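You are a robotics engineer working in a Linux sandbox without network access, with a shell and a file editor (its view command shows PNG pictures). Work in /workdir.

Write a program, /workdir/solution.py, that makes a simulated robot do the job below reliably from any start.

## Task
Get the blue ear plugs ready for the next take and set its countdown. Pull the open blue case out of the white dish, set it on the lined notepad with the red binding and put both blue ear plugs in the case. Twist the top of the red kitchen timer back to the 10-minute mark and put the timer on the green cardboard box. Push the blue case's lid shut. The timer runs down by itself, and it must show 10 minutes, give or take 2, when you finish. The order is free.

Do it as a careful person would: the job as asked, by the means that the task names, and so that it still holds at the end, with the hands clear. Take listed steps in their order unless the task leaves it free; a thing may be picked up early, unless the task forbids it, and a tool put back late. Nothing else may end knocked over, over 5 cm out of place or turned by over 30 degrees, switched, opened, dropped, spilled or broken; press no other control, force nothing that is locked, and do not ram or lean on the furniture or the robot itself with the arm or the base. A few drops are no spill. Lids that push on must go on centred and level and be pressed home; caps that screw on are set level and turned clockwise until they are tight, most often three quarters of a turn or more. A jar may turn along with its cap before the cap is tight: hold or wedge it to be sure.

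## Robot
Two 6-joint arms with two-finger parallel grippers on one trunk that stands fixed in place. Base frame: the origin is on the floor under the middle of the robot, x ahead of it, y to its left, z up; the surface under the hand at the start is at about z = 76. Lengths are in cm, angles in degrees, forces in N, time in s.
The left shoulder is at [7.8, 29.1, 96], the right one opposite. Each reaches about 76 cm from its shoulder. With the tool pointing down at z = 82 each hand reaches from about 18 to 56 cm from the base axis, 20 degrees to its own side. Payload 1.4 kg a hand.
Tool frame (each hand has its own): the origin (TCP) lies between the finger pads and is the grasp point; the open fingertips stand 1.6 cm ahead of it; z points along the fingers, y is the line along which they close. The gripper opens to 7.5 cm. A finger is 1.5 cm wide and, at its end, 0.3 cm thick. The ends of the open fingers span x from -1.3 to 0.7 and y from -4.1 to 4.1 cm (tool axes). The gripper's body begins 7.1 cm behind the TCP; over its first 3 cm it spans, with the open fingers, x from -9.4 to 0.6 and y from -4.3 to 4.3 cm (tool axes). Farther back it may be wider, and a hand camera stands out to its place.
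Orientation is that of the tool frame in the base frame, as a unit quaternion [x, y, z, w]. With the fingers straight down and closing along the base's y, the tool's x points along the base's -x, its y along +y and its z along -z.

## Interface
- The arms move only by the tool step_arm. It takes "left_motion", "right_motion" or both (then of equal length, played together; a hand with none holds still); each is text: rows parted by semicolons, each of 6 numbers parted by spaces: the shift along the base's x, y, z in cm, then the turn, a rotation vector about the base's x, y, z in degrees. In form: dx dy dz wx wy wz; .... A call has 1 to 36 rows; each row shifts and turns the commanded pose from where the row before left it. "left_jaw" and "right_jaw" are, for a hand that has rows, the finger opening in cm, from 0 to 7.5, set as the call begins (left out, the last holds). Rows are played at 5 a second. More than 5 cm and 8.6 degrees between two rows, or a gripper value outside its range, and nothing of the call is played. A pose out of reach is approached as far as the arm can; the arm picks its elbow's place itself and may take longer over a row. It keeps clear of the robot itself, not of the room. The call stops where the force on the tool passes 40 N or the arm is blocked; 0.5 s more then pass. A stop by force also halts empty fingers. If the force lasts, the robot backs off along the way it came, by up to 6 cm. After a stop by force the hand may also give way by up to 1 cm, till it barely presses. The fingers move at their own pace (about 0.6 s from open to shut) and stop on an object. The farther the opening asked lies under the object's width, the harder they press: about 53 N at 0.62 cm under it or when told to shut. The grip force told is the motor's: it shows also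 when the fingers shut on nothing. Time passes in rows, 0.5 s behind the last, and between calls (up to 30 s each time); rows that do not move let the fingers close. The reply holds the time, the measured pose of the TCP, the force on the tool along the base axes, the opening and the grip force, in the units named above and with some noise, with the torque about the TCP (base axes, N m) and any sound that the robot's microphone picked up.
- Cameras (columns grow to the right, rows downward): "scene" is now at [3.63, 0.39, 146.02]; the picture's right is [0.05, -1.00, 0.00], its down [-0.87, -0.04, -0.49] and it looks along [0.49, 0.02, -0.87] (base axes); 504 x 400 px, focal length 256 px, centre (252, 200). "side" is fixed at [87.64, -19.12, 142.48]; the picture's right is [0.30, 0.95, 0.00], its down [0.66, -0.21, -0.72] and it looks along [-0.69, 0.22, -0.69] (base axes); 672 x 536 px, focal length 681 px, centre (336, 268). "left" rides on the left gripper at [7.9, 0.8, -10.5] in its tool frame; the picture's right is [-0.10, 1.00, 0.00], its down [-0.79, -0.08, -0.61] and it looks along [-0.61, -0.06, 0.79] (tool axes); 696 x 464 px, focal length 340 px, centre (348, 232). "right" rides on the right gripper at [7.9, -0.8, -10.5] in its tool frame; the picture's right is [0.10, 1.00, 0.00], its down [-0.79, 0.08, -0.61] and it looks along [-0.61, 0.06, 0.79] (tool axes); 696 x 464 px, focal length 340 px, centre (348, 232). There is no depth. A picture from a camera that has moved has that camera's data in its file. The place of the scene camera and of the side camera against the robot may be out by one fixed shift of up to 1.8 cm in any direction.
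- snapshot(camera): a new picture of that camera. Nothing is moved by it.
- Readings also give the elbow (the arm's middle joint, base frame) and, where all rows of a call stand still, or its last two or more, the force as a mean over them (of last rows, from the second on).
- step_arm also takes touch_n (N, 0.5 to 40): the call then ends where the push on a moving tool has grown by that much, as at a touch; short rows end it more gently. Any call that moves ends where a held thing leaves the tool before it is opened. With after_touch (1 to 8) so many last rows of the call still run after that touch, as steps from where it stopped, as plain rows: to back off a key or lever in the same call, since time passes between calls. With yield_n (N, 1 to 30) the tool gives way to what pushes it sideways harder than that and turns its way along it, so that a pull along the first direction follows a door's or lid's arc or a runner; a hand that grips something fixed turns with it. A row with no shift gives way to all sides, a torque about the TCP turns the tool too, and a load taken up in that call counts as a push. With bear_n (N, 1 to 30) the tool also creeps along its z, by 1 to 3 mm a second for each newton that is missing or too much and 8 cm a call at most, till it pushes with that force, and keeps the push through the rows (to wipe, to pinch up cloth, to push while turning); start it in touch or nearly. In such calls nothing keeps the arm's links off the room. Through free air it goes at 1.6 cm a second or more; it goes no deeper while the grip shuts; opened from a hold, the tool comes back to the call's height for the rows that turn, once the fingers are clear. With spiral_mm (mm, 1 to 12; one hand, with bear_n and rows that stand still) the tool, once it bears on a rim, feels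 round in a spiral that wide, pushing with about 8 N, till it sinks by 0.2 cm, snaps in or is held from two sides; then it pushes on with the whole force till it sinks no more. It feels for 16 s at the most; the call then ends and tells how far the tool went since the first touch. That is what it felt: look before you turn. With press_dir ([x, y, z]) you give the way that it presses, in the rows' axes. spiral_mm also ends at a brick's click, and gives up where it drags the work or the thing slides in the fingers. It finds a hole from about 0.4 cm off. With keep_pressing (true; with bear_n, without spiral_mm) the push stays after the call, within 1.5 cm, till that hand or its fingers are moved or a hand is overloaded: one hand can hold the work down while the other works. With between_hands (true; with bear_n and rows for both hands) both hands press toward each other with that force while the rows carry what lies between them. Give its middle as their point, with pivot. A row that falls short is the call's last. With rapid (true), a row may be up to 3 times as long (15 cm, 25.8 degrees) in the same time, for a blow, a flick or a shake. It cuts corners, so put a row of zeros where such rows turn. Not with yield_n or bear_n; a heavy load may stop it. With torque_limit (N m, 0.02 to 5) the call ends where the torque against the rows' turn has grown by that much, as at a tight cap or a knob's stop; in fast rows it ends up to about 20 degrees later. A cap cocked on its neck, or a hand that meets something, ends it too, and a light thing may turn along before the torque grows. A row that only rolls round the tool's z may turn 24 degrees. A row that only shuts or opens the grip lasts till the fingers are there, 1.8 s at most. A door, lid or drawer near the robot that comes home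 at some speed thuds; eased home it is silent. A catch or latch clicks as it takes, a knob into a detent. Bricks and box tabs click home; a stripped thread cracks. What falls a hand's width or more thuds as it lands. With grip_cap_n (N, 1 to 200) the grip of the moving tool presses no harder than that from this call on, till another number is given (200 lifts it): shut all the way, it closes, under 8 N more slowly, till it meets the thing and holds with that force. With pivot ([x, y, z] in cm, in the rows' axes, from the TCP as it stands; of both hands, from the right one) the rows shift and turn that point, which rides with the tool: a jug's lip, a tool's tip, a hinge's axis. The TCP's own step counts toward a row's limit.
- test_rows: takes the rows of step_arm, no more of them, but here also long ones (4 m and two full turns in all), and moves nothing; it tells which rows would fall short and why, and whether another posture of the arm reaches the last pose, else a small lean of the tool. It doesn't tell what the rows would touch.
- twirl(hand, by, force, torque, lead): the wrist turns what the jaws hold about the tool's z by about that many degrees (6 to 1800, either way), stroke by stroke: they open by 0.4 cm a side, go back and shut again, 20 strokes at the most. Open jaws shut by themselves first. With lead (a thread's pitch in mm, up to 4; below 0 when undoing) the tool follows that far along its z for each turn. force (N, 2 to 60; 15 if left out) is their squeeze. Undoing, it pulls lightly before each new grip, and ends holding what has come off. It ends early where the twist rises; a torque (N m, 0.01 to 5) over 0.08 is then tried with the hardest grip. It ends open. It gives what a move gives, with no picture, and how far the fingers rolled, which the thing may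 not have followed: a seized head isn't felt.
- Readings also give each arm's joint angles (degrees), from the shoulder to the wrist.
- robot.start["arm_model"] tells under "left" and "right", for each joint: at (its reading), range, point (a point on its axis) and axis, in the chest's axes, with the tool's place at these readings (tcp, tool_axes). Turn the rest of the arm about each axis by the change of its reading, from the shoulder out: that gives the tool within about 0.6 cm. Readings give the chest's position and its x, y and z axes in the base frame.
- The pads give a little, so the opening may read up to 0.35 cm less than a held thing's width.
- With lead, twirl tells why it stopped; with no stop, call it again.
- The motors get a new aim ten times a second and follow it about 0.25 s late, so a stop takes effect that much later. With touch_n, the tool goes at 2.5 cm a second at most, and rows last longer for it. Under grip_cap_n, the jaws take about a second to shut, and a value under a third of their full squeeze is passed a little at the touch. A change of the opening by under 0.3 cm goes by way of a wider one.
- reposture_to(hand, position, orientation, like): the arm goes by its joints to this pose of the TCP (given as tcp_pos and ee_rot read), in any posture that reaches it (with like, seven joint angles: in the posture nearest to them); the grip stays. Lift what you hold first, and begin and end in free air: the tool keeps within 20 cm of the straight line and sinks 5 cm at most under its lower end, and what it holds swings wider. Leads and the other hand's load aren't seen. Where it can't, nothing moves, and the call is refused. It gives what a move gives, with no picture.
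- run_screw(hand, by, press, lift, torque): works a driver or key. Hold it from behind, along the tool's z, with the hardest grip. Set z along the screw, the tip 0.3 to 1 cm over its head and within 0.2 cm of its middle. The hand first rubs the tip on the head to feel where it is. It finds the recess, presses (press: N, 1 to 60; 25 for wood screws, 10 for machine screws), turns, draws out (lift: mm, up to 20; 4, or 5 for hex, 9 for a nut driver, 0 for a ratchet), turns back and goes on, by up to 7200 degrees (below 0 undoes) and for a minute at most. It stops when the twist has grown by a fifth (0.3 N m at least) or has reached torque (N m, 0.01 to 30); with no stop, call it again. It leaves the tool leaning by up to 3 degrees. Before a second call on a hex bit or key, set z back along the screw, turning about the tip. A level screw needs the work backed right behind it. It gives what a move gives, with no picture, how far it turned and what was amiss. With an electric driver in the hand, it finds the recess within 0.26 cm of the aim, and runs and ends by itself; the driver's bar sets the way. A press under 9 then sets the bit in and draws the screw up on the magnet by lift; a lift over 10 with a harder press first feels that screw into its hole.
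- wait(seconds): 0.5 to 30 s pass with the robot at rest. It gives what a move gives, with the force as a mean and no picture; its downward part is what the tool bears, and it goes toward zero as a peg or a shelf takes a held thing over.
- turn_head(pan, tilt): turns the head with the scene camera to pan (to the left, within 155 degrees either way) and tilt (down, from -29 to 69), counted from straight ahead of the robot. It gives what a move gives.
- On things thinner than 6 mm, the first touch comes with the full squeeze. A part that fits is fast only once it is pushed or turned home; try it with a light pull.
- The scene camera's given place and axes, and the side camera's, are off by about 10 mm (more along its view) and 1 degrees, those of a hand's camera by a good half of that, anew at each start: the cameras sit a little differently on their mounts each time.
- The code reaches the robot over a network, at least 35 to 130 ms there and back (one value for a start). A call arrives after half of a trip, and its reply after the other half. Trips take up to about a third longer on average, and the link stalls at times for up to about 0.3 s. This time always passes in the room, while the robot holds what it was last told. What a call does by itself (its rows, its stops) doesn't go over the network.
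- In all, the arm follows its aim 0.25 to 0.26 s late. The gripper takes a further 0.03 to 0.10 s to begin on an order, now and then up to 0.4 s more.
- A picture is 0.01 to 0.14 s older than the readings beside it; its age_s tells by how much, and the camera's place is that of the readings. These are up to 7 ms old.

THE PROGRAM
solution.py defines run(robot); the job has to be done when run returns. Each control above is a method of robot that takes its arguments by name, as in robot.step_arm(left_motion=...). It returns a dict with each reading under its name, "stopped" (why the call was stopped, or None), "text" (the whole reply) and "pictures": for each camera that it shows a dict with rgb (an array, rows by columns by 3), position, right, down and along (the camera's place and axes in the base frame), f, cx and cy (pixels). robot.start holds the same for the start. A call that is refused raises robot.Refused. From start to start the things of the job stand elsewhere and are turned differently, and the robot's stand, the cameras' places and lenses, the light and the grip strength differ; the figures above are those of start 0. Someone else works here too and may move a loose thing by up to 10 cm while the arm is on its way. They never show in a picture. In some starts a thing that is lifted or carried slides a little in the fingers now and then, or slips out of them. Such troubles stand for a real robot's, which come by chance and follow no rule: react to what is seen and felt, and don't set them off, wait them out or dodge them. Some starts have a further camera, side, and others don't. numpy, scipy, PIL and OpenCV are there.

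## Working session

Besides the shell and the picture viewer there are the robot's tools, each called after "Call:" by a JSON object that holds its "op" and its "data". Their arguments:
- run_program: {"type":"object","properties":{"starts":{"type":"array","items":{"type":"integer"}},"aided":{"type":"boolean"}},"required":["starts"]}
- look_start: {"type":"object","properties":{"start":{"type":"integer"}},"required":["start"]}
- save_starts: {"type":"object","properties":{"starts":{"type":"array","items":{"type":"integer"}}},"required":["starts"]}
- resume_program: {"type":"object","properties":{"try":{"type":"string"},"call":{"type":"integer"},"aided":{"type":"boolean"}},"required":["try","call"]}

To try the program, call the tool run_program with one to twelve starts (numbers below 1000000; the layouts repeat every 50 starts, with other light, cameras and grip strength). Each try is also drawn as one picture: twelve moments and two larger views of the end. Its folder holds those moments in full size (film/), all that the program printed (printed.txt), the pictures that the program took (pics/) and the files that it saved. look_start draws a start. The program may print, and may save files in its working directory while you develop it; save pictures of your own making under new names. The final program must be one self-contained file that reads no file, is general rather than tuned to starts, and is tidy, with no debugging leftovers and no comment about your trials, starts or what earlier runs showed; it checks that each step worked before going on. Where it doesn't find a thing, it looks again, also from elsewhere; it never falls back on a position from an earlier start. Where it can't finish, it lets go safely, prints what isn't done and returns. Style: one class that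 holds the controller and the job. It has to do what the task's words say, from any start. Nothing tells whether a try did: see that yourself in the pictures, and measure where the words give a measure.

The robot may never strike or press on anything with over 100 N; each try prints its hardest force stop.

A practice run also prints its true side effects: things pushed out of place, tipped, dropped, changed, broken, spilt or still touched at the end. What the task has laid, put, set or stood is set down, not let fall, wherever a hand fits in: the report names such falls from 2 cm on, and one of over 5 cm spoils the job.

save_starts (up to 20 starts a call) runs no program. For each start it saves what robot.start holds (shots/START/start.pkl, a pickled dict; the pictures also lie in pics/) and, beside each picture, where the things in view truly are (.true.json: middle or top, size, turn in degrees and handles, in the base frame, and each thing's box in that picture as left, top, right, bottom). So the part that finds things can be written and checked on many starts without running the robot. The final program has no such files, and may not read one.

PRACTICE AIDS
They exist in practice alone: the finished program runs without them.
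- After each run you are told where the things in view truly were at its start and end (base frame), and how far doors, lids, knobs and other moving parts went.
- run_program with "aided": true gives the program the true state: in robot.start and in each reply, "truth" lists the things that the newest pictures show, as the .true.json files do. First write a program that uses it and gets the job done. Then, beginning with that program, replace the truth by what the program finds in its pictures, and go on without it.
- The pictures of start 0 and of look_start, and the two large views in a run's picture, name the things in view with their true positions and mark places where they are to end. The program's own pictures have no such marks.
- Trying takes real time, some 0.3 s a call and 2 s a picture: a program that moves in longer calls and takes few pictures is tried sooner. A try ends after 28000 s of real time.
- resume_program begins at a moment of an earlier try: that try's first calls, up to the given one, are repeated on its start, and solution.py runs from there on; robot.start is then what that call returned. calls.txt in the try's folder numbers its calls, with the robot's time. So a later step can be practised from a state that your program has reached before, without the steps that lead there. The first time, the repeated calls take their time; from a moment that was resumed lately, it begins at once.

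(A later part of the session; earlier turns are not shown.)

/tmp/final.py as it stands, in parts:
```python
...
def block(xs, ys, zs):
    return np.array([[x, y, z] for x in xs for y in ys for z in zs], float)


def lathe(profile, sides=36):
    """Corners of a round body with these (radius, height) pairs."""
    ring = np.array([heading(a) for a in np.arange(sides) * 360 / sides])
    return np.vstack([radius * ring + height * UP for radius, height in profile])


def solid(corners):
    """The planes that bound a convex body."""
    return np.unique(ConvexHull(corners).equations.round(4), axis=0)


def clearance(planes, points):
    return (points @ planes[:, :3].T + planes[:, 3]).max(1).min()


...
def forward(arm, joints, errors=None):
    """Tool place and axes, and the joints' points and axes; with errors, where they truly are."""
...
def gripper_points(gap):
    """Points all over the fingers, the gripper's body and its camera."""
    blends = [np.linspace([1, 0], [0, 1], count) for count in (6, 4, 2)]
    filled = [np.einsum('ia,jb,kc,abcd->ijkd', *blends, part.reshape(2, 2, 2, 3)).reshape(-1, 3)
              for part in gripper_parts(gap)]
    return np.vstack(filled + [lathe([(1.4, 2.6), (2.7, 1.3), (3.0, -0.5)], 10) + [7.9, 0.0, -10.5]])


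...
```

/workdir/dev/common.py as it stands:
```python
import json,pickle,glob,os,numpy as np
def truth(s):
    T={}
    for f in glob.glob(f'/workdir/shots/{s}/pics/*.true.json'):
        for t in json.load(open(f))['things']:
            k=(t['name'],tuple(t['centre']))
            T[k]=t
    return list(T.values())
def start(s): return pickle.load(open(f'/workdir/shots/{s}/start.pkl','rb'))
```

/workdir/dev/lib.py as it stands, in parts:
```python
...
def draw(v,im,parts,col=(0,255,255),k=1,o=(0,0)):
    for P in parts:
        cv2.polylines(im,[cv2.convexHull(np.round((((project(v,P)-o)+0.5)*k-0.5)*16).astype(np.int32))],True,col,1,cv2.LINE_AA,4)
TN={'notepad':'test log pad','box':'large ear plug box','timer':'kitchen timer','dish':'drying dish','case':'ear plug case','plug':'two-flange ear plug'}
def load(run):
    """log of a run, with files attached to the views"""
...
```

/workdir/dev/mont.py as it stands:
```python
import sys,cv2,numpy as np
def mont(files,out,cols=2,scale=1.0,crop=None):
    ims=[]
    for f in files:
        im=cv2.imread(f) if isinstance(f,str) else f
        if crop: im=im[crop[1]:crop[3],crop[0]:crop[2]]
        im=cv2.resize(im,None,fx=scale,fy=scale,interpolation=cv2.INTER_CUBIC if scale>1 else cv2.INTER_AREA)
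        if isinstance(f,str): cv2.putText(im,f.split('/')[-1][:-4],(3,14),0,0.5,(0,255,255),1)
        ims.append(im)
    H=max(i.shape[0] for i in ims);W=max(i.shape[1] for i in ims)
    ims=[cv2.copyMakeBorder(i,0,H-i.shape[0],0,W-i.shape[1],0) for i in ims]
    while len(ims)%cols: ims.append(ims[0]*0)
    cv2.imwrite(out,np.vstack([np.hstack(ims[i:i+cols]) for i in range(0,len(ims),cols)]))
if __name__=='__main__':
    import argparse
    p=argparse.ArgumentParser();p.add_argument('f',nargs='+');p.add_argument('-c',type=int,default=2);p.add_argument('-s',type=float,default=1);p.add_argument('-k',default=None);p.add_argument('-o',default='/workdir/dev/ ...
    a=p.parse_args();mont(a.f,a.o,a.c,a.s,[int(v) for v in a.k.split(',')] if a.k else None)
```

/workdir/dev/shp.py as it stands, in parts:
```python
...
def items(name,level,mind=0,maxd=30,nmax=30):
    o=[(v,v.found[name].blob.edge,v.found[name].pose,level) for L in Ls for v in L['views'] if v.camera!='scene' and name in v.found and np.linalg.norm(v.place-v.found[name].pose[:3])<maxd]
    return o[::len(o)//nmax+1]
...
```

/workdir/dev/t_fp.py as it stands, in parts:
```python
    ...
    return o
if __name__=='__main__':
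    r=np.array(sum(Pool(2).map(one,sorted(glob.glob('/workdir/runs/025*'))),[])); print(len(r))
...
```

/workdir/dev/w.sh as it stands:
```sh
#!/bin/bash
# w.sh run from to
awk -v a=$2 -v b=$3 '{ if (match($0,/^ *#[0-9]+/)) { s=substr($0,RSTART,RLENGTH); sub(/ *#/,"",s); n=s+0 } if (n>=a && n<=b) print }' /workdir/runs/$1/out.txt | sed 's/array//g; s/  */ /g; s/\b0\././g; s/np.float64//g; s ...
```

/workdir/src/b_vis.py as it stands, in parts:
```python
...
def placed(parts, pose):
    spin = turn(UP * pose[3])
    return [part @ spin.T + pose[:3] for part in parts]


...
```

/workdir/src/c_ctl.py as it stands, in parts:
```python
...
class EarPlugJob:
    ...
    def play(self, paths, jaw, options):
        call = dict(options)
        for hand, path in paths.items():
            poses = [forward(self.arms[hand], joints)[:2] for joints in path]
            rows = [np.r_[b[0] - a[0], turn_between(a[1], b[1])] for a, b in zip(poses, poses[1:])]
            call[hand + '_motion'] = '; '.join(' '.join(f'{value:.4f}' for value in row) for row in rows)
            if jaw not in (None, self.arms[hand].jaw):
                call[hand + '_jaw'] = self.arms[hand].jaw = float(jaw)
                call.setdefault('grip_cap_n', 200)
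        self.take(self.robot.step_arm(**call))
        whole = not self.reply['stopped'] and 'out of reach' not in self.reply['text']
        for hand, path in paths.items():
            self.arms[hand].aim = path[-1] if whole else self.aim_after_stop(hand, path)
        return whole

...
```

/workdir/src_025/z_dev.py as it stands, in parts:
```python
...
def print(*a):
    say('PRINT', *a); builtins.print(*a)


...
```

Call:
{"op": "run_program", "data": {"starts": [250,258,253,254,257,259,260,262], "aided": true}}

```text
start 250: the program ran to its end; ended at 211 s after 126 calls; force stops 0; side effects: kitchen timer tipped; picture: runs/028_start250/film.png
truly, at the start (base frame, cm): ear plug case middle [55.0, 9.0, 77.6], turned -90.0 degrees; test log pad middle [39.7, 21.2, 76.3], turned 83.0 degrees; two-flange ear plug middle [29.5, 0.4, 76.6], turned 156.0 degrees; two-flange ear plug middle [23.7, -9.5, 76.6], turned 108.0 degrees; dial middle [41.0, -15.0, 80.8], turned to 104.2 degrees (shut 0.0, open 355.0); kitchen timer middle [41.0, -15.0, 77.7], turned -90.0 degrees; large ear plug box middle [44.6, -25.0, 77.3], turned -10.0 degrees; ear plug case lid middle [51.7, 9.0, 80.1], turned to 120.0 degrees (shut 0.0, open 170.0); drying dish middle [55.0, 9.0, 77.2], turned -90.0 degrees; table tripod middle [55.1, -42.8, 94.2], turned -90.0 degrees; pocket camera middle [55.0, -45.1, 109.4], turned -112.0 degrees; camera swivel arm middle [55.6, -43.5, 114.3], turned to -0.0 degrees (shut -90.0, open 90.0); camera head middle [55.3, -44.6, 114.6], turned to -0.0 degrees (shut -45.0, open 45.0); mobile phone middle [50.3, -50.5, 108.4], turned -112.0 degrees; camera cable middle [66.4, -38.1, 89.2]
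truly, at the end (base frame, cm): ear plug case middle [55.0, 9.0, 77.6], turned -90.0 degrees; test log pad middle [39.7, 21.2, 76.3], turned 83.0 degrees; two-flange ear plug middle [29.5, 0.4, 76.6], turned 156.0 degrees; two-flange ear plug middle [23.7, -9.5, 76.6], turned 108.0 degrees; dial middle [34.1, -15.9, 79.1], turned to 44.8 degrees (shut 0.0, open 355.0); kitchen timer middle [36.7, -17.6, 79.1], turned -123.0 degrees; large ear plug box middle [44.6, -25.0, 77.3], turned -10.0 degrees; ear plug case lid middle [51.7, 9.0, 80.1], turned to 120.0 degrees (shut 0.0, open 170.0); mobile phone middle [50.3, -50.5, 108.4], turned -112.0 degrees; table tripod middle [55.1, -42.8, 94.2], turned -90.0 degrees; pocket camera middle [55.0, -45.1, 109.4], turned -112.0 degrees; camera head middle [55.3, -44.6, 114.6], turned to -0.0 degrees (shut -45.0, open 45.0); camera swivel arm middle [55.6, -43.5, 114.3], turned to -0.0 degrees (shut -90.0, open 90.0); demonstration ear block middle [51.5, 63.4, 78.1], turned -90.0 degrees; camera cable middle [66.4, -38.1, 89.2]
truly, parts that move: dial turns from 0 (shut) to 355 (open) degrees: 104.2 at the start, 44.8 to 104.2 on the way, 44.8 at the end; ear plug case lid turns from 0 (shut) to 170 (open) degrees: 120 at the start, 120 to 120 on the way, 120 at the end; camera swivel arm turns from -90 (shut) to 90 (open) degrees: -0 at the start, -0 to -0 on the way, -0 at the end; camera head turns from -45 (shut) to 45 (open) degrees: -0 at the start, -0 to -0 on the way, -0 at the end; right mouse button slides from 0 (shut) to 1 (open) mm: -0 at the start, -0 to -0 on the way, -0 at the end; left mouse button slides from 0 (shut) to 1 (open) mm: -0 at the start, -0 to -0 on the way, -0 at the end; delete key slides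 from 0 (shut) to 1 (open) mm: -0 at the start, -0 to -0 on the way, -0 at the end; mouse wheel turns from 0 (shut) to 360 (open) degrees: -0 at the start, -0 to -0 on the way, -0 at the end
DROP 1.2
Setback: dropped
Setback: the timer cannot be found
Setback: the timer cannot be found
Setback: the timer cannot be found
Setback: the timer cannot be found
Setback: the timer cannot be found
Setback: the timer cannot be found
Setback: the timer is not to be seen where it was
Setback: the timer is not to be seen where it was
Setback: the timer is not to be seen where it was
Setback: the timer is not to be seen where it was
Setback: the timer is not to be seen where it was
Setback: the timer is not to be seen where it was
Setback: the timer is not to be seen where it was
Setback: the timer is not to be seen where it was
Setback: the timer is not to be seen where it was
Setback: the timer is not to be seen where it was
Not done: the timer is not seen to stand; the timer is not set; the timer is not on the box

start 258: the program ran to its end; ended at 138 s after 98 calls; force stops 0; side effects: none; picture: runs/028_start258/film.png
truly, at the start (base frame, cm): ear plug case middle [50.0, 9.0, 77.6], turned -90.0 degrees; test log pad middle [34.4, 9.6, 76.3], turned 165.0 degrees; two-flange ear plug middle [23.8, 12.5, 76.6], turned -159.0 degrees; two-flange ear plug middle [20.7, -11.5, 76.6], turned -138.0 degrees; dial middle [36.0, -15.0, 80.8], turned to 104.2 degrees (shut 0.0, open 355.0); kitchen timer middle [36.0, -15.0, 77.7], turned -90.0 degrees; large ear plug box middle [53.8, -14.1, 77.3], turned 151.0 degrees; ear plug case lid middle [46.7, 9.0, 80.1], turned to 120.0 degrees (shut 0.0, open 170.0); drying dish middle [50.0, 9.0, 77.2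], turned -90.0 degrees; table tripod middle [50.1, -42.7, 94.2], turned -90.0 degrees; pocket camera middle [50.0, -45.1, 109.4], turned -112.0 degrees; camera record button middle [51.7, -45.0, 107.6], slid to -0.0 (shut 0.0, open 0.1); right mouse button middle [64.8, -25.4, 78.5], slid to -0.0 (shut 0.0, open 0.1); camera swivel arm middle [50.6, -43.5, 114.3], turned to -0.0 degrees (shut -90.0, open 90.0); camera cable middle [61.4, -38.1, 89.2]; camera power button middle [51.2, -46.3, 107.6], slid to -0.0 (shut 0.0, open 0.1)
truly, at the end (base frame, cm): ear plug case middle [50.0, 9.0, 77.6], turned -90.0 degrees; test log pad middle [34.4, 9.6, 76.3], turned 165.0 degrees; two-flange ear plug middle [23.8, 12.5, 76.6], turned -159.0 degrees; two-flange ear plug middle [20.7, -11.5, 76.6], turned -138.0 degrees; dial middle [53.9, -14.5, 83.4], turned to 54.1 degrees (shut 0.0, open 355.0); kitchen timer middle [53.9, -14.5, 80.3], turned -138.0 degrees; large ear plug box middle [53.9, -14.3, 77.3], turned 151.0 degrees; ear plug case lid middle [46.7, 9.0, 80.1], turned to 120.0 degrees (shut 0.0, open 170.0); mobile phone middle [45.3, -50.4, 108.4], turned -112.0 degrees; table tripod middle [50.1, -42.7, 94.2], turned -90.0 degrees; pocket camera middle [50.0, -45.1, 109.4], turned -112.0 degrees; camera power button middle [51.2, -46.3, 107.6], slid to -0.0 (shut 0.0, open 0.1); camera record button middle [51.7, -45.0, 107.6], slid to -0.0 (shut 0.0, open 0.1); small camera plug middle [52.7, -46.2, 105.9], turned -112.0 degrees; camera head middle [50.3, -44.5, 114.6], turned to -0.0 degrees (shut -45.0, open 45.0); camera swivel arm middle [50.6, -43.5, 114.3], turned to -0.0 degrees (shut -90.0, open 90.0)
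truly, parts that move: dial turns from 0 (shut) to 355 (open) degrees: 104.2 at the start, 54.1 to 104.2 on the way, 54.1 at the end; ear plug case lid turns from 0 (shut) to 170 (open) degrees: 120 at the start, 120 to 120 on the way, 120 at the end; camera record button slides from 0 (shut) to 1 (open) mm: -0 at the start, -0 to -0 on the way, -0 at the end; right mouse button slides from 0 (shut) to 1 (open) mm: -0 at the start, -0 to -0 on the way, -0 at the end; camera swivel arm turns from -90 (shut) to 90 (open) degrees: -0 at the start, -0 to -0 on the way, -0 at the end; camera power button slides from 0 (shut) to 1 (open) mm: -0 at the start, -0 to -0 on the way, -0 at the end; camera head turns from -45 (shut) to 45 (open) degrees: -0 at the start, -0 to -0 on the way, -0 at the end; mouse wheel turns from 0 (shut) to 360 (open) degrees: -0 at the start, -0 to -0 on the way, -0 at the end
Setback: the timer is not to be seen where it was
DROP 0.3
Setback: dropped
Done; the timer shows 9.1 minutes.

start 253: the program ran to its end; ended at 323 s after 171 calls; force stops 0; side effects: none; picture: runs/028_start253/film.png
truly, at the start (base frame, cm): ear plug case middle [55.0, 14.0, 77.6], turned -90.0 degrees; test log pad middle [40.1, 2.4, 76.3], turned -87.0 degrees; two-flange ear plug middle [35.6, 22.0, 76.5], turned -85.0 degrees; two-flange ear plug middle [28.7, -7.5, 76.6], turned -10.0 degrees; dial middle [41.0, -10.0, 80.8], turned to 104.2 degrees (shut 0.0, open 355.0); kitchen timer middle [41.0, -10.0, 77.7], turned -90.0 degrees; large ear plug box middle [66.4, -6.9, 77.3], turned -84.0 degrees; ear plug case lid middle [51.7, 14.0, 80.1], turned to 120.0 degrees (shut 0.0, open 170.0); drying dish middle [55.0, 14.0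, 77.2], turned -90.0 degrees; table tripod middle [55.1, -37.8, 94.2], turned -90.0 degrees; pocket camera middle [55.0, -40.1, 109.4], turned -112.0 degrees; camera swivel arm middle [55.6, -38.5, 114.3], turned to -0.0 degrees (shut -90.0, open 90.0)
truly, at the end (base frame, cm): ear plug case middle [55.0, 14.0, 77.6], turned -90.0 degrees; test log pad middle [40.1, 2.4, 76.3], turned -87.0 degrees; two-flange ear plug middle [35.6, 22.0, 76.5], turned -85.0 degrees; two-flange ear plug middle [28.7, -7.5, 76.6], turned -10.0 degrees; dial middle [63.6, -7.4, 83.4], turned to 58.2 degrees (shut 0.0, open 355.0); kitchen timer middle [63.6, -7.4, 80.3], turned -94.0 degrees; large ear plug box middle [66.8, -6.8, 77.3], turned -84.0 degrees; ear plug case lid middle [51.7, 14.0, 80.1], turned to 120.0 degrees (shut 0.0, open 170.0); mobile phone middle [50.1, -45.3, 108.4], turned -113.0 degrees; table tripod middle [55.0, -37.8, 94.2], turned -90.0 degrees; pocket camera middle [54.9, -40.1, 109.4], turned -112.0 degrees; camera head middle [55.2, -39.5, 114.6], turned to -0.0 degrees (shut -45.0, open 45.0); camera swivel arm middle [55.5, -38.5, 114.3], turned to 0.0 degrees (shut -90.0, open 90.0); demonstration ear block middle [51.5, 68.4, 78.1], turned -90.0 degrees; camera cable middle [66.4, -33.1, 89.3]
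truly, parts that move: dial turns from 0 (shut) to 355 (open) degrees: 104.2 at the start, 51.6 to 104.2 on the way, 58.2 at the end; ear plug case lid turns from 0 (shut) to 170 (open) degrees: 120 at the start, 120 to 120 on the way, 120 at the end; camera swivel arm turns from -90 (shut) to 90 (open) degrees: -0 at the start, -0 to -0 on the way, 0 at the end; camera head turns from -45 (shut) to 45 (open) degrees: -0 at the start, -0 to -0 on the way, -0 at the end; right mouse button slides from 0 (shut) to 1 (open) mm: -0 at the start, -0 to -0 on the way, -0 at the end; mouse wheel turns from 0 (shut) to 360 (open) degrees: -0 at the start, -0 to -0 on the way, -0 at the end; left mouse button slides from 0 (shut) to 1 (open) mm: -0 at the start, -0 to -0 on the way, -0 at the end; delete key slides from 0 (shut) to 1 (open) mm: -0 at the start, -0 to -0 on the way, -0 at the end
DROP -1
Setback: dropped
Setback: the box is not to be seen where it was
Setback: the box is not to be seen where it was
Setback: the box is not to be seen where it was
Setback: the box is not to be seen where it was
Setback: the box is not to be seen where it was
Not done: the timer is not on the box

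start 254: the program ran to its end; ended at 193 s after 138 calls; force stops 0; side effects: none; picture: runs/028_start254/film.png
truly, at the start (base frame, cm): ear plug case middle [60.0, 4.0, 77.6], turned -90.0 degrees; test log pad middle [44.8, -0.9, 76.3], turned 93.0 degrees; two-flange ear plug middle [41.1, 15.4, 76.5], turned 49.0 degrees; two-flange ear plug middle [32.1, -14.3, 76.6], turned 129.0 degrees; dial middle [46.0, -20.0, 80.8], turned to 104.3 degrees (shut 0.0, open 355.0); kitchen timer middle [46.0, -20.0, 77.7], turned -90.0 degrees; large ear plug box middle [69.9, -18.0, 77.3], turned -91.0 degrees; ear plug case lid middle [56.7, 4.0, 80.1], turned to 120.0 degrees (shut 0.0, open 170.0); drying dish middle [60.0, 4.0, 77.2], turned -90.0 degrees
truly, at the end (base frame, cm): ear plug case middle [60.0, 4.0, 77.6], turned -90.0 degrees; test log pad middle [44.8, -0.9, 76.3], turned 93.0 degrees; two-flange ear plug middle [41.1, 15.4, 76.5], turned 49.0 degrees; two-flange ear plug middle [32.1, -14.3, 76.6], turned 129.0 degrees; dial middle [70.1, -18.0, 83.4], turned to 56.9 degrees (shut 0.0, open 355.0); kitchen timer middle [70.1, -18.0, 80.3], turned -92.0 degrees; large ear plug box middle [70.4, -18.0, 77.3], turned -91.0 degrees; ear plug case lid middle [56.7, 4.0, 80.1], turned to 120.0 degrees (shut 0.0, open 170.0); mobile phone middle [55.3, -55.5, 108.4], turned -112.0 degrees; table tripod middle [60.1, -47.8, 94.2], turned -90.0 degrees; pocket camera middle [60.0, -50.1, 109.4], turned -112.0 degrees; camera power button middle [61.2, -51.3, 107.6], slid to -0.0 (shut 0.0, open 0.1); camera record button middle [61.7, -50.0, 107.6], slid to -0.0 (shut 0.0, open 0.1); camera head middle [60.3, -49.6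, 114.6], turned to -0.0 degrees (shut -45.0, open 45.0); camera swivel arm middle [60.6, -48.5, 114.3], turned to -0.0 degrees (shut -90.0, open 90.0); small camera plug middle [62.7, -51.2, 105.9], turned -112.0 degrees
truly, parts that move: dial turns from 0 (shut) to 355 (open) degrees: 104.3 at the start, 52.8 to 104.3 on the way, 56.9 at the end; ear plug case lid turns from 0 (shut) to 170 (open) degrees: 120 at the start, 120 to 120 on the way, 120 at the end; camera power button slides from 0 (shut) to 1 (open) mm: -0 at the start, -0 to -0 on the way, -0 at the end; camera record button slides from 0 (shut) to 1 (open) mm: -0 at the start, -0 to -0 on the way, -0 at the end; camera head turns from -45 (shut) to 45 (open) degrees: -0 at the start, -0 to -0 on the way, -0 at the end; camera swivel arm turns from -90 (shut) to 90 (open) degrees: -0 at the start, -0 to -0 on the way, -0 at the end; right mouse button slides from 0 (shut) to 1 (open) mm: -0 at the start, -0 to -0 on the way, -0 at the end; left mouse button slides from 0 (shut) to 1 (open) mm: -0 at the start, -0 to -0 on the way, -0 at the end
DROP 0.3
Setback: dropped
Done; the timer shows 9.5 minutes.

start 257: the program ran to its end; ended at 303 s after 144 calls; force stops 0; side effects: none; picture: runs/028_start257/film.png
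truly, at the start (base frame, cm): ear plug case middle [53.7, 17.0, 77.6], turned -45.0 degrees; test log pad middle [35.2, 12.6, 76.3], turned 114.0 degrees; two-flange ear plug middle [42.7, -3.3, 76.6], turned 158.0 degrees; two-flange ear plug middle [35.5, -13.2, 76.6], turned 2.0 degrees; dial middle [60.8, -9.9, 80.8], turned to 104.0 degrees (shut 0.0, open 355.0); kitchen timer middle [60.8, -9.9, 77.7], turned -45.0 degrees; large ear plug box middle [64.9, 1.7, 77.3], turned -147.0 degrees; ear plug case lid middle [51.4, 14.6, 80.1], turned to 120.0 degrees (shut 0.0, open 170.0); demonstration ear block middle [12.8, 53.0, 78.1], turned -45.0 degrees; drying dish middle [53.7, 17.0, 77.2], turned -45.0 degrees
truly, at the end (base frame, cm): ear plug case middle [53.7, 17.0, 77.6], turned -45.0 degrees; test log pad middle [35.2, 12.6, 76.3], turned 114.0 degrees; two-flange ear plug middle [42.7, -3.3, 76.6], turned 158.0 degrees; two-flange ear plug middle [35.5, -13.2, 76.6], turned 2.0 degrees; dial middle [62.8, -0.5, 80.8], turned to 58.5 degrees (shut 0.0, open 355.0); kitchen timer middle [62.8, -0.5, 77.7], turned -53.0 degrees; large ear plug box middle [67.8, 3.1, 77.3], turned -139.0 degrees; ear plug case lid middle [51.4, 14.6, 80.1], turned to 120.0 degrees (shut 0.0, open 170.0); demonstration ear block middle [12.8, 53.0, 78.1], turned -45.0 degrees
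truly, parts that move: dial turns from 0 (shut) to 355 (open) degrees: 104 at the start, 53.8 to 104 on the way, 58.5 at the end; ear plug case lid turns from 0 (shut) to 170 (open) degrees: 120 at the start, 120 to 120 on the way, 120 at the end; right mouse button slides from 0 (shut) to 1 (open) mm: -0 at the start, -0 to -0 on the way, -0 at the end; left mouse button slides from 0 (shut) to 1 (open) mm: -0 at the start, -0 to -0 on the way, -0 at the end; mouse wheel turns from 0 (shut) to 360 (open) degrees: -0 at the start, -0 to -0 on the way, -0 at the end; delete key slides from 0 (shut) to 1 (open) mm: -0 at the start, -0 to -0 on the way, -0 at the end; enter key slides from 0 (shut) to 1 (open) mm: -0 at the start, -0 to -0 on the way, -0 at the end
DROP 0.3
Setback: dropped
Setback: the box is not to be seen where it was
Setback: the box is not to be seen where it was
Setback: the box is not to be seen where it was
Setback: the box is not to be seen where it was
Setback: the box is not to be seen where it was
Not done: the timer is not on the box

start 259: the program ran to its end; ended at 141 s after 101 calls; force stops 0; side effects: none; picture: runs/028_start259/film.png
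truly, at the start (base frame, cm): ear plug case middle [60.0, 4.0, 77.6], turned -90.0 degrees; test log pad middle [42.6, -5.7, 76.3], turned 5.0 degrees; two-flange ear plug middle [37.7, 5.9, 76.6], turned -114.0 degrees; two-flange ear plug middle [33.5, -9.7, 76.6], turned -180.0 degrees; dial middle [46.0, -20.0, 80.8], turned to 104.2 degrees (shut 0.0, open 355.0); kitchen timer middle [46.0, -20.0, 77.7], turned -90.0 degrees; large ear plug box middle [60.6, -14.3, 77.3], turned -94.0 degrees; ear plug case lid middle [56.7, 4.0, 80.1], turned to 120.0 degrees (shut 0.0, open 170.0); drying dish middle [60.0, 4.0, 77.2], turned -90.0 degrees; table tripod middle [60.1, -47.7, 94.2], turned -90.0 degrees
truly, at the end (base frame, cm): ear plug case middle [60.0, 4.0, 77.6], turned -90.0 degrees; test log pad middle [42.6, -5.7, 76.3], turned 5.0 degrees; two-flange ear plug middle [37.7, 5.9, 76.6], turned -114.0 degrees; two-flange ear plug middle [33.5, -9.7, 76.6], turned -180.0 degrees; dial middle [61.1, -14.2, 83.4], turned to 53.2 degrees (shut 0.0, open 355.0); kitchen timer middle [61.1, -14.2, 80.3], turned -159.0 degrees; large ear plug box middle [61.4, -14.1, 77.3], turned -93.0 degrees; ear plug case lid middle [56.7, 4.0, 80.1], turned to 120.0 degrees (shut 0.0, open 170.0); mobile phone middle [55.3, -55.4, 108.4], turned -112.0 degrees; table tripod middle [60.1, -47.7, 94.2], turned -90.0 degrees; pocket camera middle [60.0, -50.1, 109.4], turned -112.0 degrees; camera head middle [60.3, -49.5, 114.6], turned to -0.0 degrees (shut -45.0, open 45.0); camera swivel arm middle [60.6, -48.5, 114.3], turned to -0.0 degrees (shut -90.0, open 90.0); demonstration ear block middle [56.5, 58.4, 78.1], turned -90.0 degrees
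truly, parts that move: dial turns from 0 (shut) to 355 (open) degrees: 104.2 at the start, 53.2 to 104.2 on the way, 53.2 at the end; ear plug case lid turns from 0 (shut) to 170 (open) degrees: 120 at the start, 120 to 120 on the way, 120 at the end; camera swivel arm turns from -90 (shut) to 90 (open) degrees: -0 at the start, -0 to -0 on the way, -0 at the end; camera head turns from -45 (shut) to 45 (open) degrees: -0 at the start, -0 to -0 on the way, -0 at the end; right mouse button slides from 0 (shut) to 1 (open) mm: -0 at the start, -0 to -0 on the way, -0 at the end; left mouse button slides from 0 (shut) to 1 (open) mm: -0 at the start, -0 to -0 on the way, -0 at the end; right key slides from 0 (shut) to 1 (open) mm: -0 at the start, -0 to -0 on the way, -0 at the end; mouse wheel turns from 0 (shut) to 360 (open) degrees: -0 at the start, -0 to -0 on the way, -0 at the end
DROP 0.3
Setback: dropped
Done; the timer shows 8.9 minutes.

start 260: the program ran to its end; ended at 177 s after 116 calls; force stops 0; side effects: tripod was pushed out of place; picture: runs/028_start260/film.png
truly, at the start (base frame, cm): ear plug case middle [55.0, 14.0, 77.6], turned -90.0 degrees; test log pad middle [29.9, 18.6, 76.3], turned -11.0 degrees; two-flange ear plug middle [39.9, 23.8, 76.6], turned 19.0 degrees; two-flange ear plug middle [28.8, 5.1, 76.6], turned 165.0 degrees; dial middle [41.0, -10.0, 80.8], turned to 104.2 degrees (shut 0.0, open 355.0); kitchen timer middle [41.0, -10.0, 77.7], turned -90.0 degrees; large ear plug box middle [57.6, -21.6, 77.3], turned -73.0 degrees; ear plug case lid middle [51.7, 14.0, 80.1], turned to 120.0 degrees (shut 0.0, open 170.0); drying dish middle [55.0, 14.0, 77.2], turned -90.0 degrees; table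 tripod middle [55.1, -37.8, 94.2], turned -90.0 degrees; pocket camera middle [55.0, -40.1, 109.4], turned -112.0 degrees; camera swivel arm middle [55.6, -38.5, 114.3], turned to -0.0 degrees (shut -90.0, open 90.0); camera head middle [55.3, -39.6, 114.6], turned to -0.0 degrees (shut -45.0, open 45.0); mobile phone middle [50.3, -45.5, 108.4], turned -112.0 degrees; camera cable middle [66.4, -33.1, 89.2]; right mouse button middle [69.8, -20.4, 78.5], slid to -0.0 (shut 0.0, open 0.1)
truly, at the end (base frame, cm): ear plug case middle [55.0, 14.0, 77.6], turned -90.0 degrees; test log pad middle [29.9, 18.6, 76.3], turned -11.0 degrees; two-flange ear plug middle [39.9, 23.8, 76.6], turned 19.0 degrees; two-flange ear plug middle [28.8, 5.1, 76.6], turned 165.0 degrees; dial middle [54.8, -20.7, 83.4], turned to 59.4 degrees (shut 0.0, open 355.0); kitchen timer middle [54.8, -20.7, 80.3], turned -92.0 degrees; large ear plug box middle [57.5, -21.6, 77.3], turned -73.0 degrees; ear plug case lid middle [51.7, 14.0, 80.1], turned to 120.0 degrees (shut 0.0, open 170.0); mobile phone middle [51.4, -53.9, 107.2], turned -106.0 degrees; table tripod middle [54.6, -42.2, 95.8], turned -82.0 degrees; pocket camera middle [55.5, -48.8, 109.6], turned -105.0 degrees; camera head middle [56.0, -49.8, 114.7], turned to -0.0 degrees (shut -45.0, open 45.0); camera swivel arm middle [56.2, -48.7, 114.7], turned to -0.0 degrees (shut -90.0, open 90.0); demonstration ear block middle [51.5, 68.4, 78.1], turned -90.0 degrees; camera cable middle [67.0, -35.2, 90.8]
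truly, parts that move: dial turns from 0 (shut) to 355 (open) degrees: 104.2 at the start, 54.8 to 104.2 on the way, 59.4 at the end; ear plug case lid turns from 0 (shut) to 170 (open) degrees: 120 at the start, 120 to 120 on the way, 120 at the end; camera swivel arm turns from -90 (shut) to 90 (open) degrees: -0 at the start, -0 to -0 on the way, -0 at the end; camera head turns from -45 (shut) to 45 (open) degrees: -0 at the start, -0 to -0 on the way, -0 at the end; right mouse button slides from 0 (shut) to 1 (open) mm: -0 at the start, -0 to -0 on the way, -0 at the end; left mouse button slides from 0 (shut) to 1 (open) mm: -0 at the start, -0 to -0 on the way, -0 at the end; mouse wheel turns from 0 (shut) to 360 (open) degrees: -0 at the start, -0 to -0 on the way, -0 at the end; laptop lid turns from 0 (shut) to 135 (open) degrees: 113.5 at the start, 113.5 to 113.5 on the way, 113.5 at the end
DROP -1
Setback: dropped
Setback: the box is not to be seen where it was
Setback: the box is not to be seen where it was
Setback: the box is not to be seen where it was
Setback: the box is not to be seen where it was
Setback: the box is not to be seen where it was
Not done: the timer is not on the box

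start 262: the program ran to its end; ended at 230 s after 165 calls; force stops 0; side effects: plug box was pushed out of place; picture: runs/028_start262/film.png
truly, at the start (base frame, cm): ear plug case middle [60.0, 9.0, 77.6], turned -90.0 degrees; test log pad middle [41.9, 21.7, 76.3], turned -173.0 degrees; two-flange ear plug middle [42.9, 1.4, 76.6], turned -90.0 degrees; two-flange ear plug middle [26.0, 0.1, 76.6], turned -38.0 degrees; dial middle [46.0, -15.0, 80.8], turned to 104.2 degrees (shut 0.0, open 355.0); kitchen timer middle [46.0, -15.0, 77.7], turned -90.0 degrees; large ear plug box middle [57.3, -13.2, 77.3], turned 0.0 degrees; ear plug case lid middle [56.7, 9.0, 80.1], turned to 120.0 degrees (shut 0.0, open 170.0); drying dish middle [60.0, 9.0, 77.2], turned -90.0 degrees; table tripod middle [60.1, -42.8, 94.2], turned -90.0 degrees
truly, at the end (base frame, cm): ear plug case middle [60.0, 9.0, 77.6], turned -90.0 degrees; test log pad middle [41.9, 21.7, 76.3], turned -173.0 degrees; two-flange ear plug middle [42.9, 1.4, 76.6], turned -90.0 degrees; two-flange ear plug middle [26.0, 0.1, 76.6], turned -38.0 degrees; dial middle [62.7, -13.3, 83.4], turned to 55.8 degrees (shut 0.0, open 355.0); kitchen timer middle [62.7, -13.3, 80.3], turned -165.0 degrees; large ear plug box middle [62.9, -13.1, 77.3], turned 3.0 degrees; ear plug case lid middle [56.7, 9.0, 80.1], turned to 120.0 degrees (shut 0.0, open 170.0); mobile phone middle [55.3, -50.5, 108.4], turned -112.0 degrees; table tripod middle [60.1, -42.8, 94.2], turned -90.0 degrees; pocket camera middle [60.0, -45.1, 109.4], turned -112.0 degrees; camera head middle [60.3, -44.6, 114.6], turned to -0.0 degrees (shut -45.0, open 45.0); camera swivel arm middle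 [60.6, -43.5, 114.3], turned to -0.0 degrees (shut -90.0, open 90.0); demonstration ear block middle [56.5, 63.4, 78.1], turned -90.0 degrees
truly, parts that move: dial turns from 0 (shut) to 355 (open) degrees: 104.2 at the start, 54 to 104.2 on the way, 55.8 at the end; ear plug case lid turns from 0 (shut) to 170 (open) degrees: 120 at the start, 120 to 120 on the way, 120 at the end; camera head turns from -45 (shut) to 45 (open) degrees: -0 at the start, -0 to -0 on the way, -0 at the end; camera swivel arm turns from -90 (shut) to 90 (open) degrees: -0 at the start, -0 to -0 on the way, -0 at the end; right mouse button slides from 0 (shut) to 1 (open) mm: -0 at the start, -0 to -0 on the way, -0 at the end; mouse wheel turns from 0 (shut) to 360 (open) degrees: -0 at the start, -0 to -0 on the way, -0 at the end; left mouse button slides from 0 (shut) to 1 (open) mm: -0 at the start, -0 to -0 on the way, -0 at the end; ear plug case lid turns from 0 (shut) to 170 (open) degrees: 120 at the start, 120 to 120 on the way, 120 at the end
Setback: the timer is no longer where it was
DROP 0.3
Setback: dropped
Setback: the box is no longer where it was
Done; the timer shows 9.3 minutes.
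```

```bash
cd /workdir/dev; cat > mv2.py <<'EOF'
from lib import *
# mv2.py run name: calls at which a thing's true place changed
L=pickle.load(open(f'/workdir/runs/{sys.argv[1]}/log.pkl','rb')); last=None
for i,c in enumerate(L['calls']):
    for t in c[2].get('truth',[]):
        if t['name']==TN.get(sys.argv[2],sys.argv[2]):
            if last is None or np.linalg.norm(np.subtract(t['centre'],last))>0.15: print(i,'(seen before at',seen if last else None,')',t['centre'],end='; '); last=t['centre']
            seen=i
print()
EOF
python3 mv2.py 028_start260 'mobile phone'; python3 mv2.py 028_start253 'mobile phone'; python3 mv2.py 028_start262 box; cd ..; dev/w.sh 028_start260 38 56 110 | grep -v "TRUE\|settle"; echo; dev/w.sh 028_start250 44 50 140
```

```text
0 (seen before at None ) [50.3, -45.5, 108.4]; 38 (seen before at 11 ) [50.1, -45.1, 108.4]; 45 (seen before at 40 ) [51.4, -53.9, 107.2]; 
7 (seen before at None ) [50.3, -45.5, 108.4]; 39 (seen before at 11 ) [50.1, -45.2, 108.4]; 
0 (seen before at None ) [57.3, -13.2, 77.3]; 45 (seen before at 44 ) [57.5, -13.3, 77.3]; 103 (seen before at 102 ) [62.4, -13.2, 77.3]; 112 (seen before at 111 ) [62.6, -13.2, 77.3]; 154 (seen before at 153 ) [62.9, -13.1, 77.3]; 
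#38 t=50.8 r [27.28 -48.89 103.17] y32 l6 F [4.2 -2.2 2.8] gap 7.5 .0 
 #39 look scene !tim(57) tim(-0) not(0) plugs [] .2s
STEP check_timer
 #40 look scene tim(0) not(0) plugs [] .1s
 choose take a close look ('right' 0 16 9) 65
#41 t=55.4 r [55.66 -21.72 90.32] y9 l16 F [-12.7 -1.4 -2.8] gap 7.5 .0 
 #42 look right box(5) plugs [] .1s
 way timer [55.47 -20.85 78.71 .29 .] 1.0 .8965606650655575
STEP move_timer
 choose take the timer to the box ('right' 10 18) 19
#43 t=58.0 r [56.96 -21.94 88.68] y10 l18 F [-8.1 -.8 -.5] gap 7.5 .1 
 #44 look right tim(0) plugs [] .2s
PRINT Setback: the box is not to be seen where it was
#45 t=63.7 r [27.04 -48.94 103.19] y32 l6 F [3.0 -2.0 2.8] gap 7.5 .0 
 #46 look scene tim(4) not(0) plugs [] .2s
STEP check_timer
 #47 look scene tim(2) not(-0) plugs [] .2s
 choose take a close look ('right' 0 16 9) 65
#48 t=68.3 r [55.64 -21.84 90.34] y9 l16 F [-3.7 -.9 .0] gap 7.5 .0 
 #49 look right box(2) tim(5) plugs [] .2s
 way timer [55.52 -20.92 78.61 -1.11 .] 1.0 .8974507325843737
STEP move_timer
 choose take the timer to the box ('right' 10 18) 19
#50 t=70.8 r [56.81 -22.11 88.52] y10 l18 F [-.8 -.2 1.3] gap 7.5 .0 
 #51 look right tim(-0) plugs [] .2s
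PRINT Setback: the box is not to be seen where it was
#52 t=76.5 r [27.1 -48.89 103.24] y31 l6 F [3.4 -1.4 3.5] gap 7.5 .0 
 #53 look scene tim(2) not(-2) plugs [] .2s
STEP check_timer
 #54 look scene tim(1) not(0) plugs [] .2s
 choose take a close look ('right' 0 16 9) 65
#55 t=81.1 r [55.72 -22.08 90.48] y9 l16 F [-9.6 -1.2 -2.0] gap 7.5 .1 
 #56 look right box(1) tim(4) plugs [] .2s
 way timer [55.56 -20.94 78.59 -.12 .] 1.0 .8978618899788482
STEP twist_timer
 choose twist the timer ('right' 0 15) 30

#44 t=51.4 r [26.57 -48.26 102.55] y29 l7 F [3.0 -.8 1.7] gap 7.49 .0 
 #45 look scene box(0) !tim(27) tim(-0) dis(-0) not(-1) plugs [] .2s
STEP check_timer
 #46 look scene box(-0) tim(-0) dis(-0) not(-0) plugs [] .2s
 choose take a close look ('right' 0 0 9) 36
#47 t=55.6 r [33.15 -15.49 87.34] y28 l-0 F [-5.7 -3.4 -.3] gap 7.49 .0 
 #48 look right box(1) not(-13) plugs [([29.4 .7]) ([23.4 -9.3])] .3s
PRINT Setback: the timer cannot be found
#49 t=61.0 r [26.4 -47.87 102.47] y29 l7 F [4.1 -2.9 3.9] gap 7.49 .1 
 #50 look scene box(-0) tim(-0) dis(-0) not(-2) plugs [] .2s
STEP check_timer
```

```bash
cd /workdir/dev; cat > trip.py <<'EOF'
from lib import *
from multiprocessing import Pool
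N=('mobile phone','pocket camera')
def one(d):
    L=pickle.load(open(d+'/log.pkl','rb')); T={};sh=0
    for c in L['calls']:
        for t in c[2].get('truth',[]):
            if t['name'] in N+('table tripod',): sh=max(sh,np.linalg.norm(np.subtract(T.setdefault(t['name'],t)['centre'],t['centre'])))
    if N[0] not in T: return None
    S=[solid(placed([block(*[[-s/2,s/2] for s in T[n]['size']])],np.r_[T[n]['centre'],T[n]['yaw']])[0]) for n in N if n in T]
    S.append(solid(lathe([(2,84),(2,115)],8)+np.r_[T['table tripod']['centre'][:2],0]))
    arm=L['arms']['right']; e=L['state'][L['slots']['right']]; P=gripper_points(7.5); o=[]
    idx=[i for i,c in enumerate(L['calls']) if c[0]=='step_arm' and 'right_motion' in c[1]]
    for i,m in zip(idx,[m for m in L['moves'] if m[0]=='right']):
        c=[]
        for j in m[2]:
            p,R,pts,_=forward(arm,j,e); links=np.vstack([np.linspace(a,b,6) for a,b in zip(pts,pts[1:])])
            c.append(min(min(clearance(s,P@R.T+p),clearance(s,links)-4.5) for s in S))
        o.append((round(min(c),1),i,'%d/%d'%(np.argmin(c),len(c)),forward(arm,m[2][0])[0][:2].round().tolist()))
    return sorted(o)[0],d.split('/')[-1],round(sh,1),T[N[0]]['centre'][:2],T[N[0]]['size'],T['table tripod']['size']
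if __name__=='__main__':
    r=sorted(filter(None,Pool(2).map(one,[d for p in sys.argv[1:] for d in sorted(glob.glob('/workdir/runs/'+p))])))
    print(r[0][-2:])
    for x in r[:14]: print(*x[:4])
    print([x[1:3] for x in r if x[2]>0.15])
EOF
python3 trip.py '02[0-5]_*' 028_start260 028_start253
```

```text
([13.8, 6.7, 0.8], [16.5, 19.1, 36.7])
(np.float64(-1.8), 86, '11/25', [56.0, -22.0]) 028_start260 8.7 [50.3, -45.5]
(np.float64(-1.4), 60, '19/34', [64.0, -8.0]) 028_start253 0.4 [50.3, -45.5]
(np.float64(-0.6), 118, '8/13', [27.0, -48.0]) 022_start76 0 [45.3, -45.5]
(np.float64(-0.4), 137, '18/26', [36.0, -11.0]) 024_start126 0 [45.3, -45.4]
(np.float64(-0.2), 87, '25/35', [30.0, 10.0]) 021_start22 0 [45.3, -45.4]
(np.float64(0.1), 141, '17/31', [61.0, -14.0]) 020_start13 0 [55.3, -45.4]
(np.float64(0.7), 156, '14/20', [55.0, -7.0]) 024_start76 0 [45.3, -45.5]
(np.float64(0.8), 138, '22/32', [56.0, -11.0]) 024_start139 0 [50.3, -50.5]
(np.float64(1.1), 151, '16/28', [59.0, -20.0]) 021_start35 0 [55.3, -50.4]
(np.float64(1.2), 141, '10/17', [27.0, -48.0]) 025_start210 0 [50.3, -45.4]
(np.float64(1.9), 10, '6/11', [36.0, -14.0]) 022_start72 0 [45.3, -45.5]
(np.float64(2.1), 157, '4/16', [56.0, -24.0]) 021_start27 0 [55.3, -45.4]
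(np.float64(2.4), 119, '16/28', [41.0, -10.0]) 020_start3 0 [50.3, -45.5]
(np.float64(2.5), 170, '15/20', [59.0, -10.0]) 020_start15 0 [45.3, -50.5]
[('028_start260', np.float64(8.7)), ('028_start253', np.float64(0.4))]
```

```bash
cd /workdir/dev; cat > v1.py <<'EOF'
from lib import *
L=load('024_start76'); T=L['views'][-1].truth
for n in ('mobile phone','pocket camera','table tripod','camera cable'): print({k:v for k,v in T[n].items() if k not in('box','name')})
arm=L['arms']['right']; print(arm.ranges.tolist())
v=[v for v in L['views'] if v.camera=='scene'][0]; im=cv2.resize(cv2.imread(v.file),None,fx=1.6,fy=1.6)
t=T['mobile phone']; P=placed([block([-6.9,6.9],[-.4,.4],[-3.35,3.35])],np.r_[t['centre'],t['yaw']]); draw(v,im,P,k=1.6)
cv2.imwrite('m.png',im)
EOF
python3 v1.py
```

```text
{'centre': [45.3, -45.5, 108.4], 'size': [13.8, 6.7, 0.8], 'yaw': -112.0, 'tilt': 90, 'foot_top_z': [104.6, 112.1]}
{'centre': [50.0, -40.1, 109.4], 'size': [2.5, 2.0, 8.0], 'yaw': -112.0, 'tilt': 0, 'foot_top_z': [105.4, 113.5]}
{'centre': [50.1, -37.8, 94.2], 'size': [16.5, 19.1, 36.7], 'yaw': -90.0, 'tilt': 0, 'foot_top_z': [75.9, 112.6]}
{'centre': [61.4, -33.1, 89.2], 'corners': [[73.4, -21.4, 80.6], [72.2, -20.3, 80.6], [53.2, -41.4, 105.9], [54.6, -41.9, 105.1]], 'top_z': 106.1}
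[[-148.0, 173.0], [-88.0, 118.0], [2.0, 175.0], [-88.0, 88.0], [2.0, 178.0], [-118.0, 118.0]]
```

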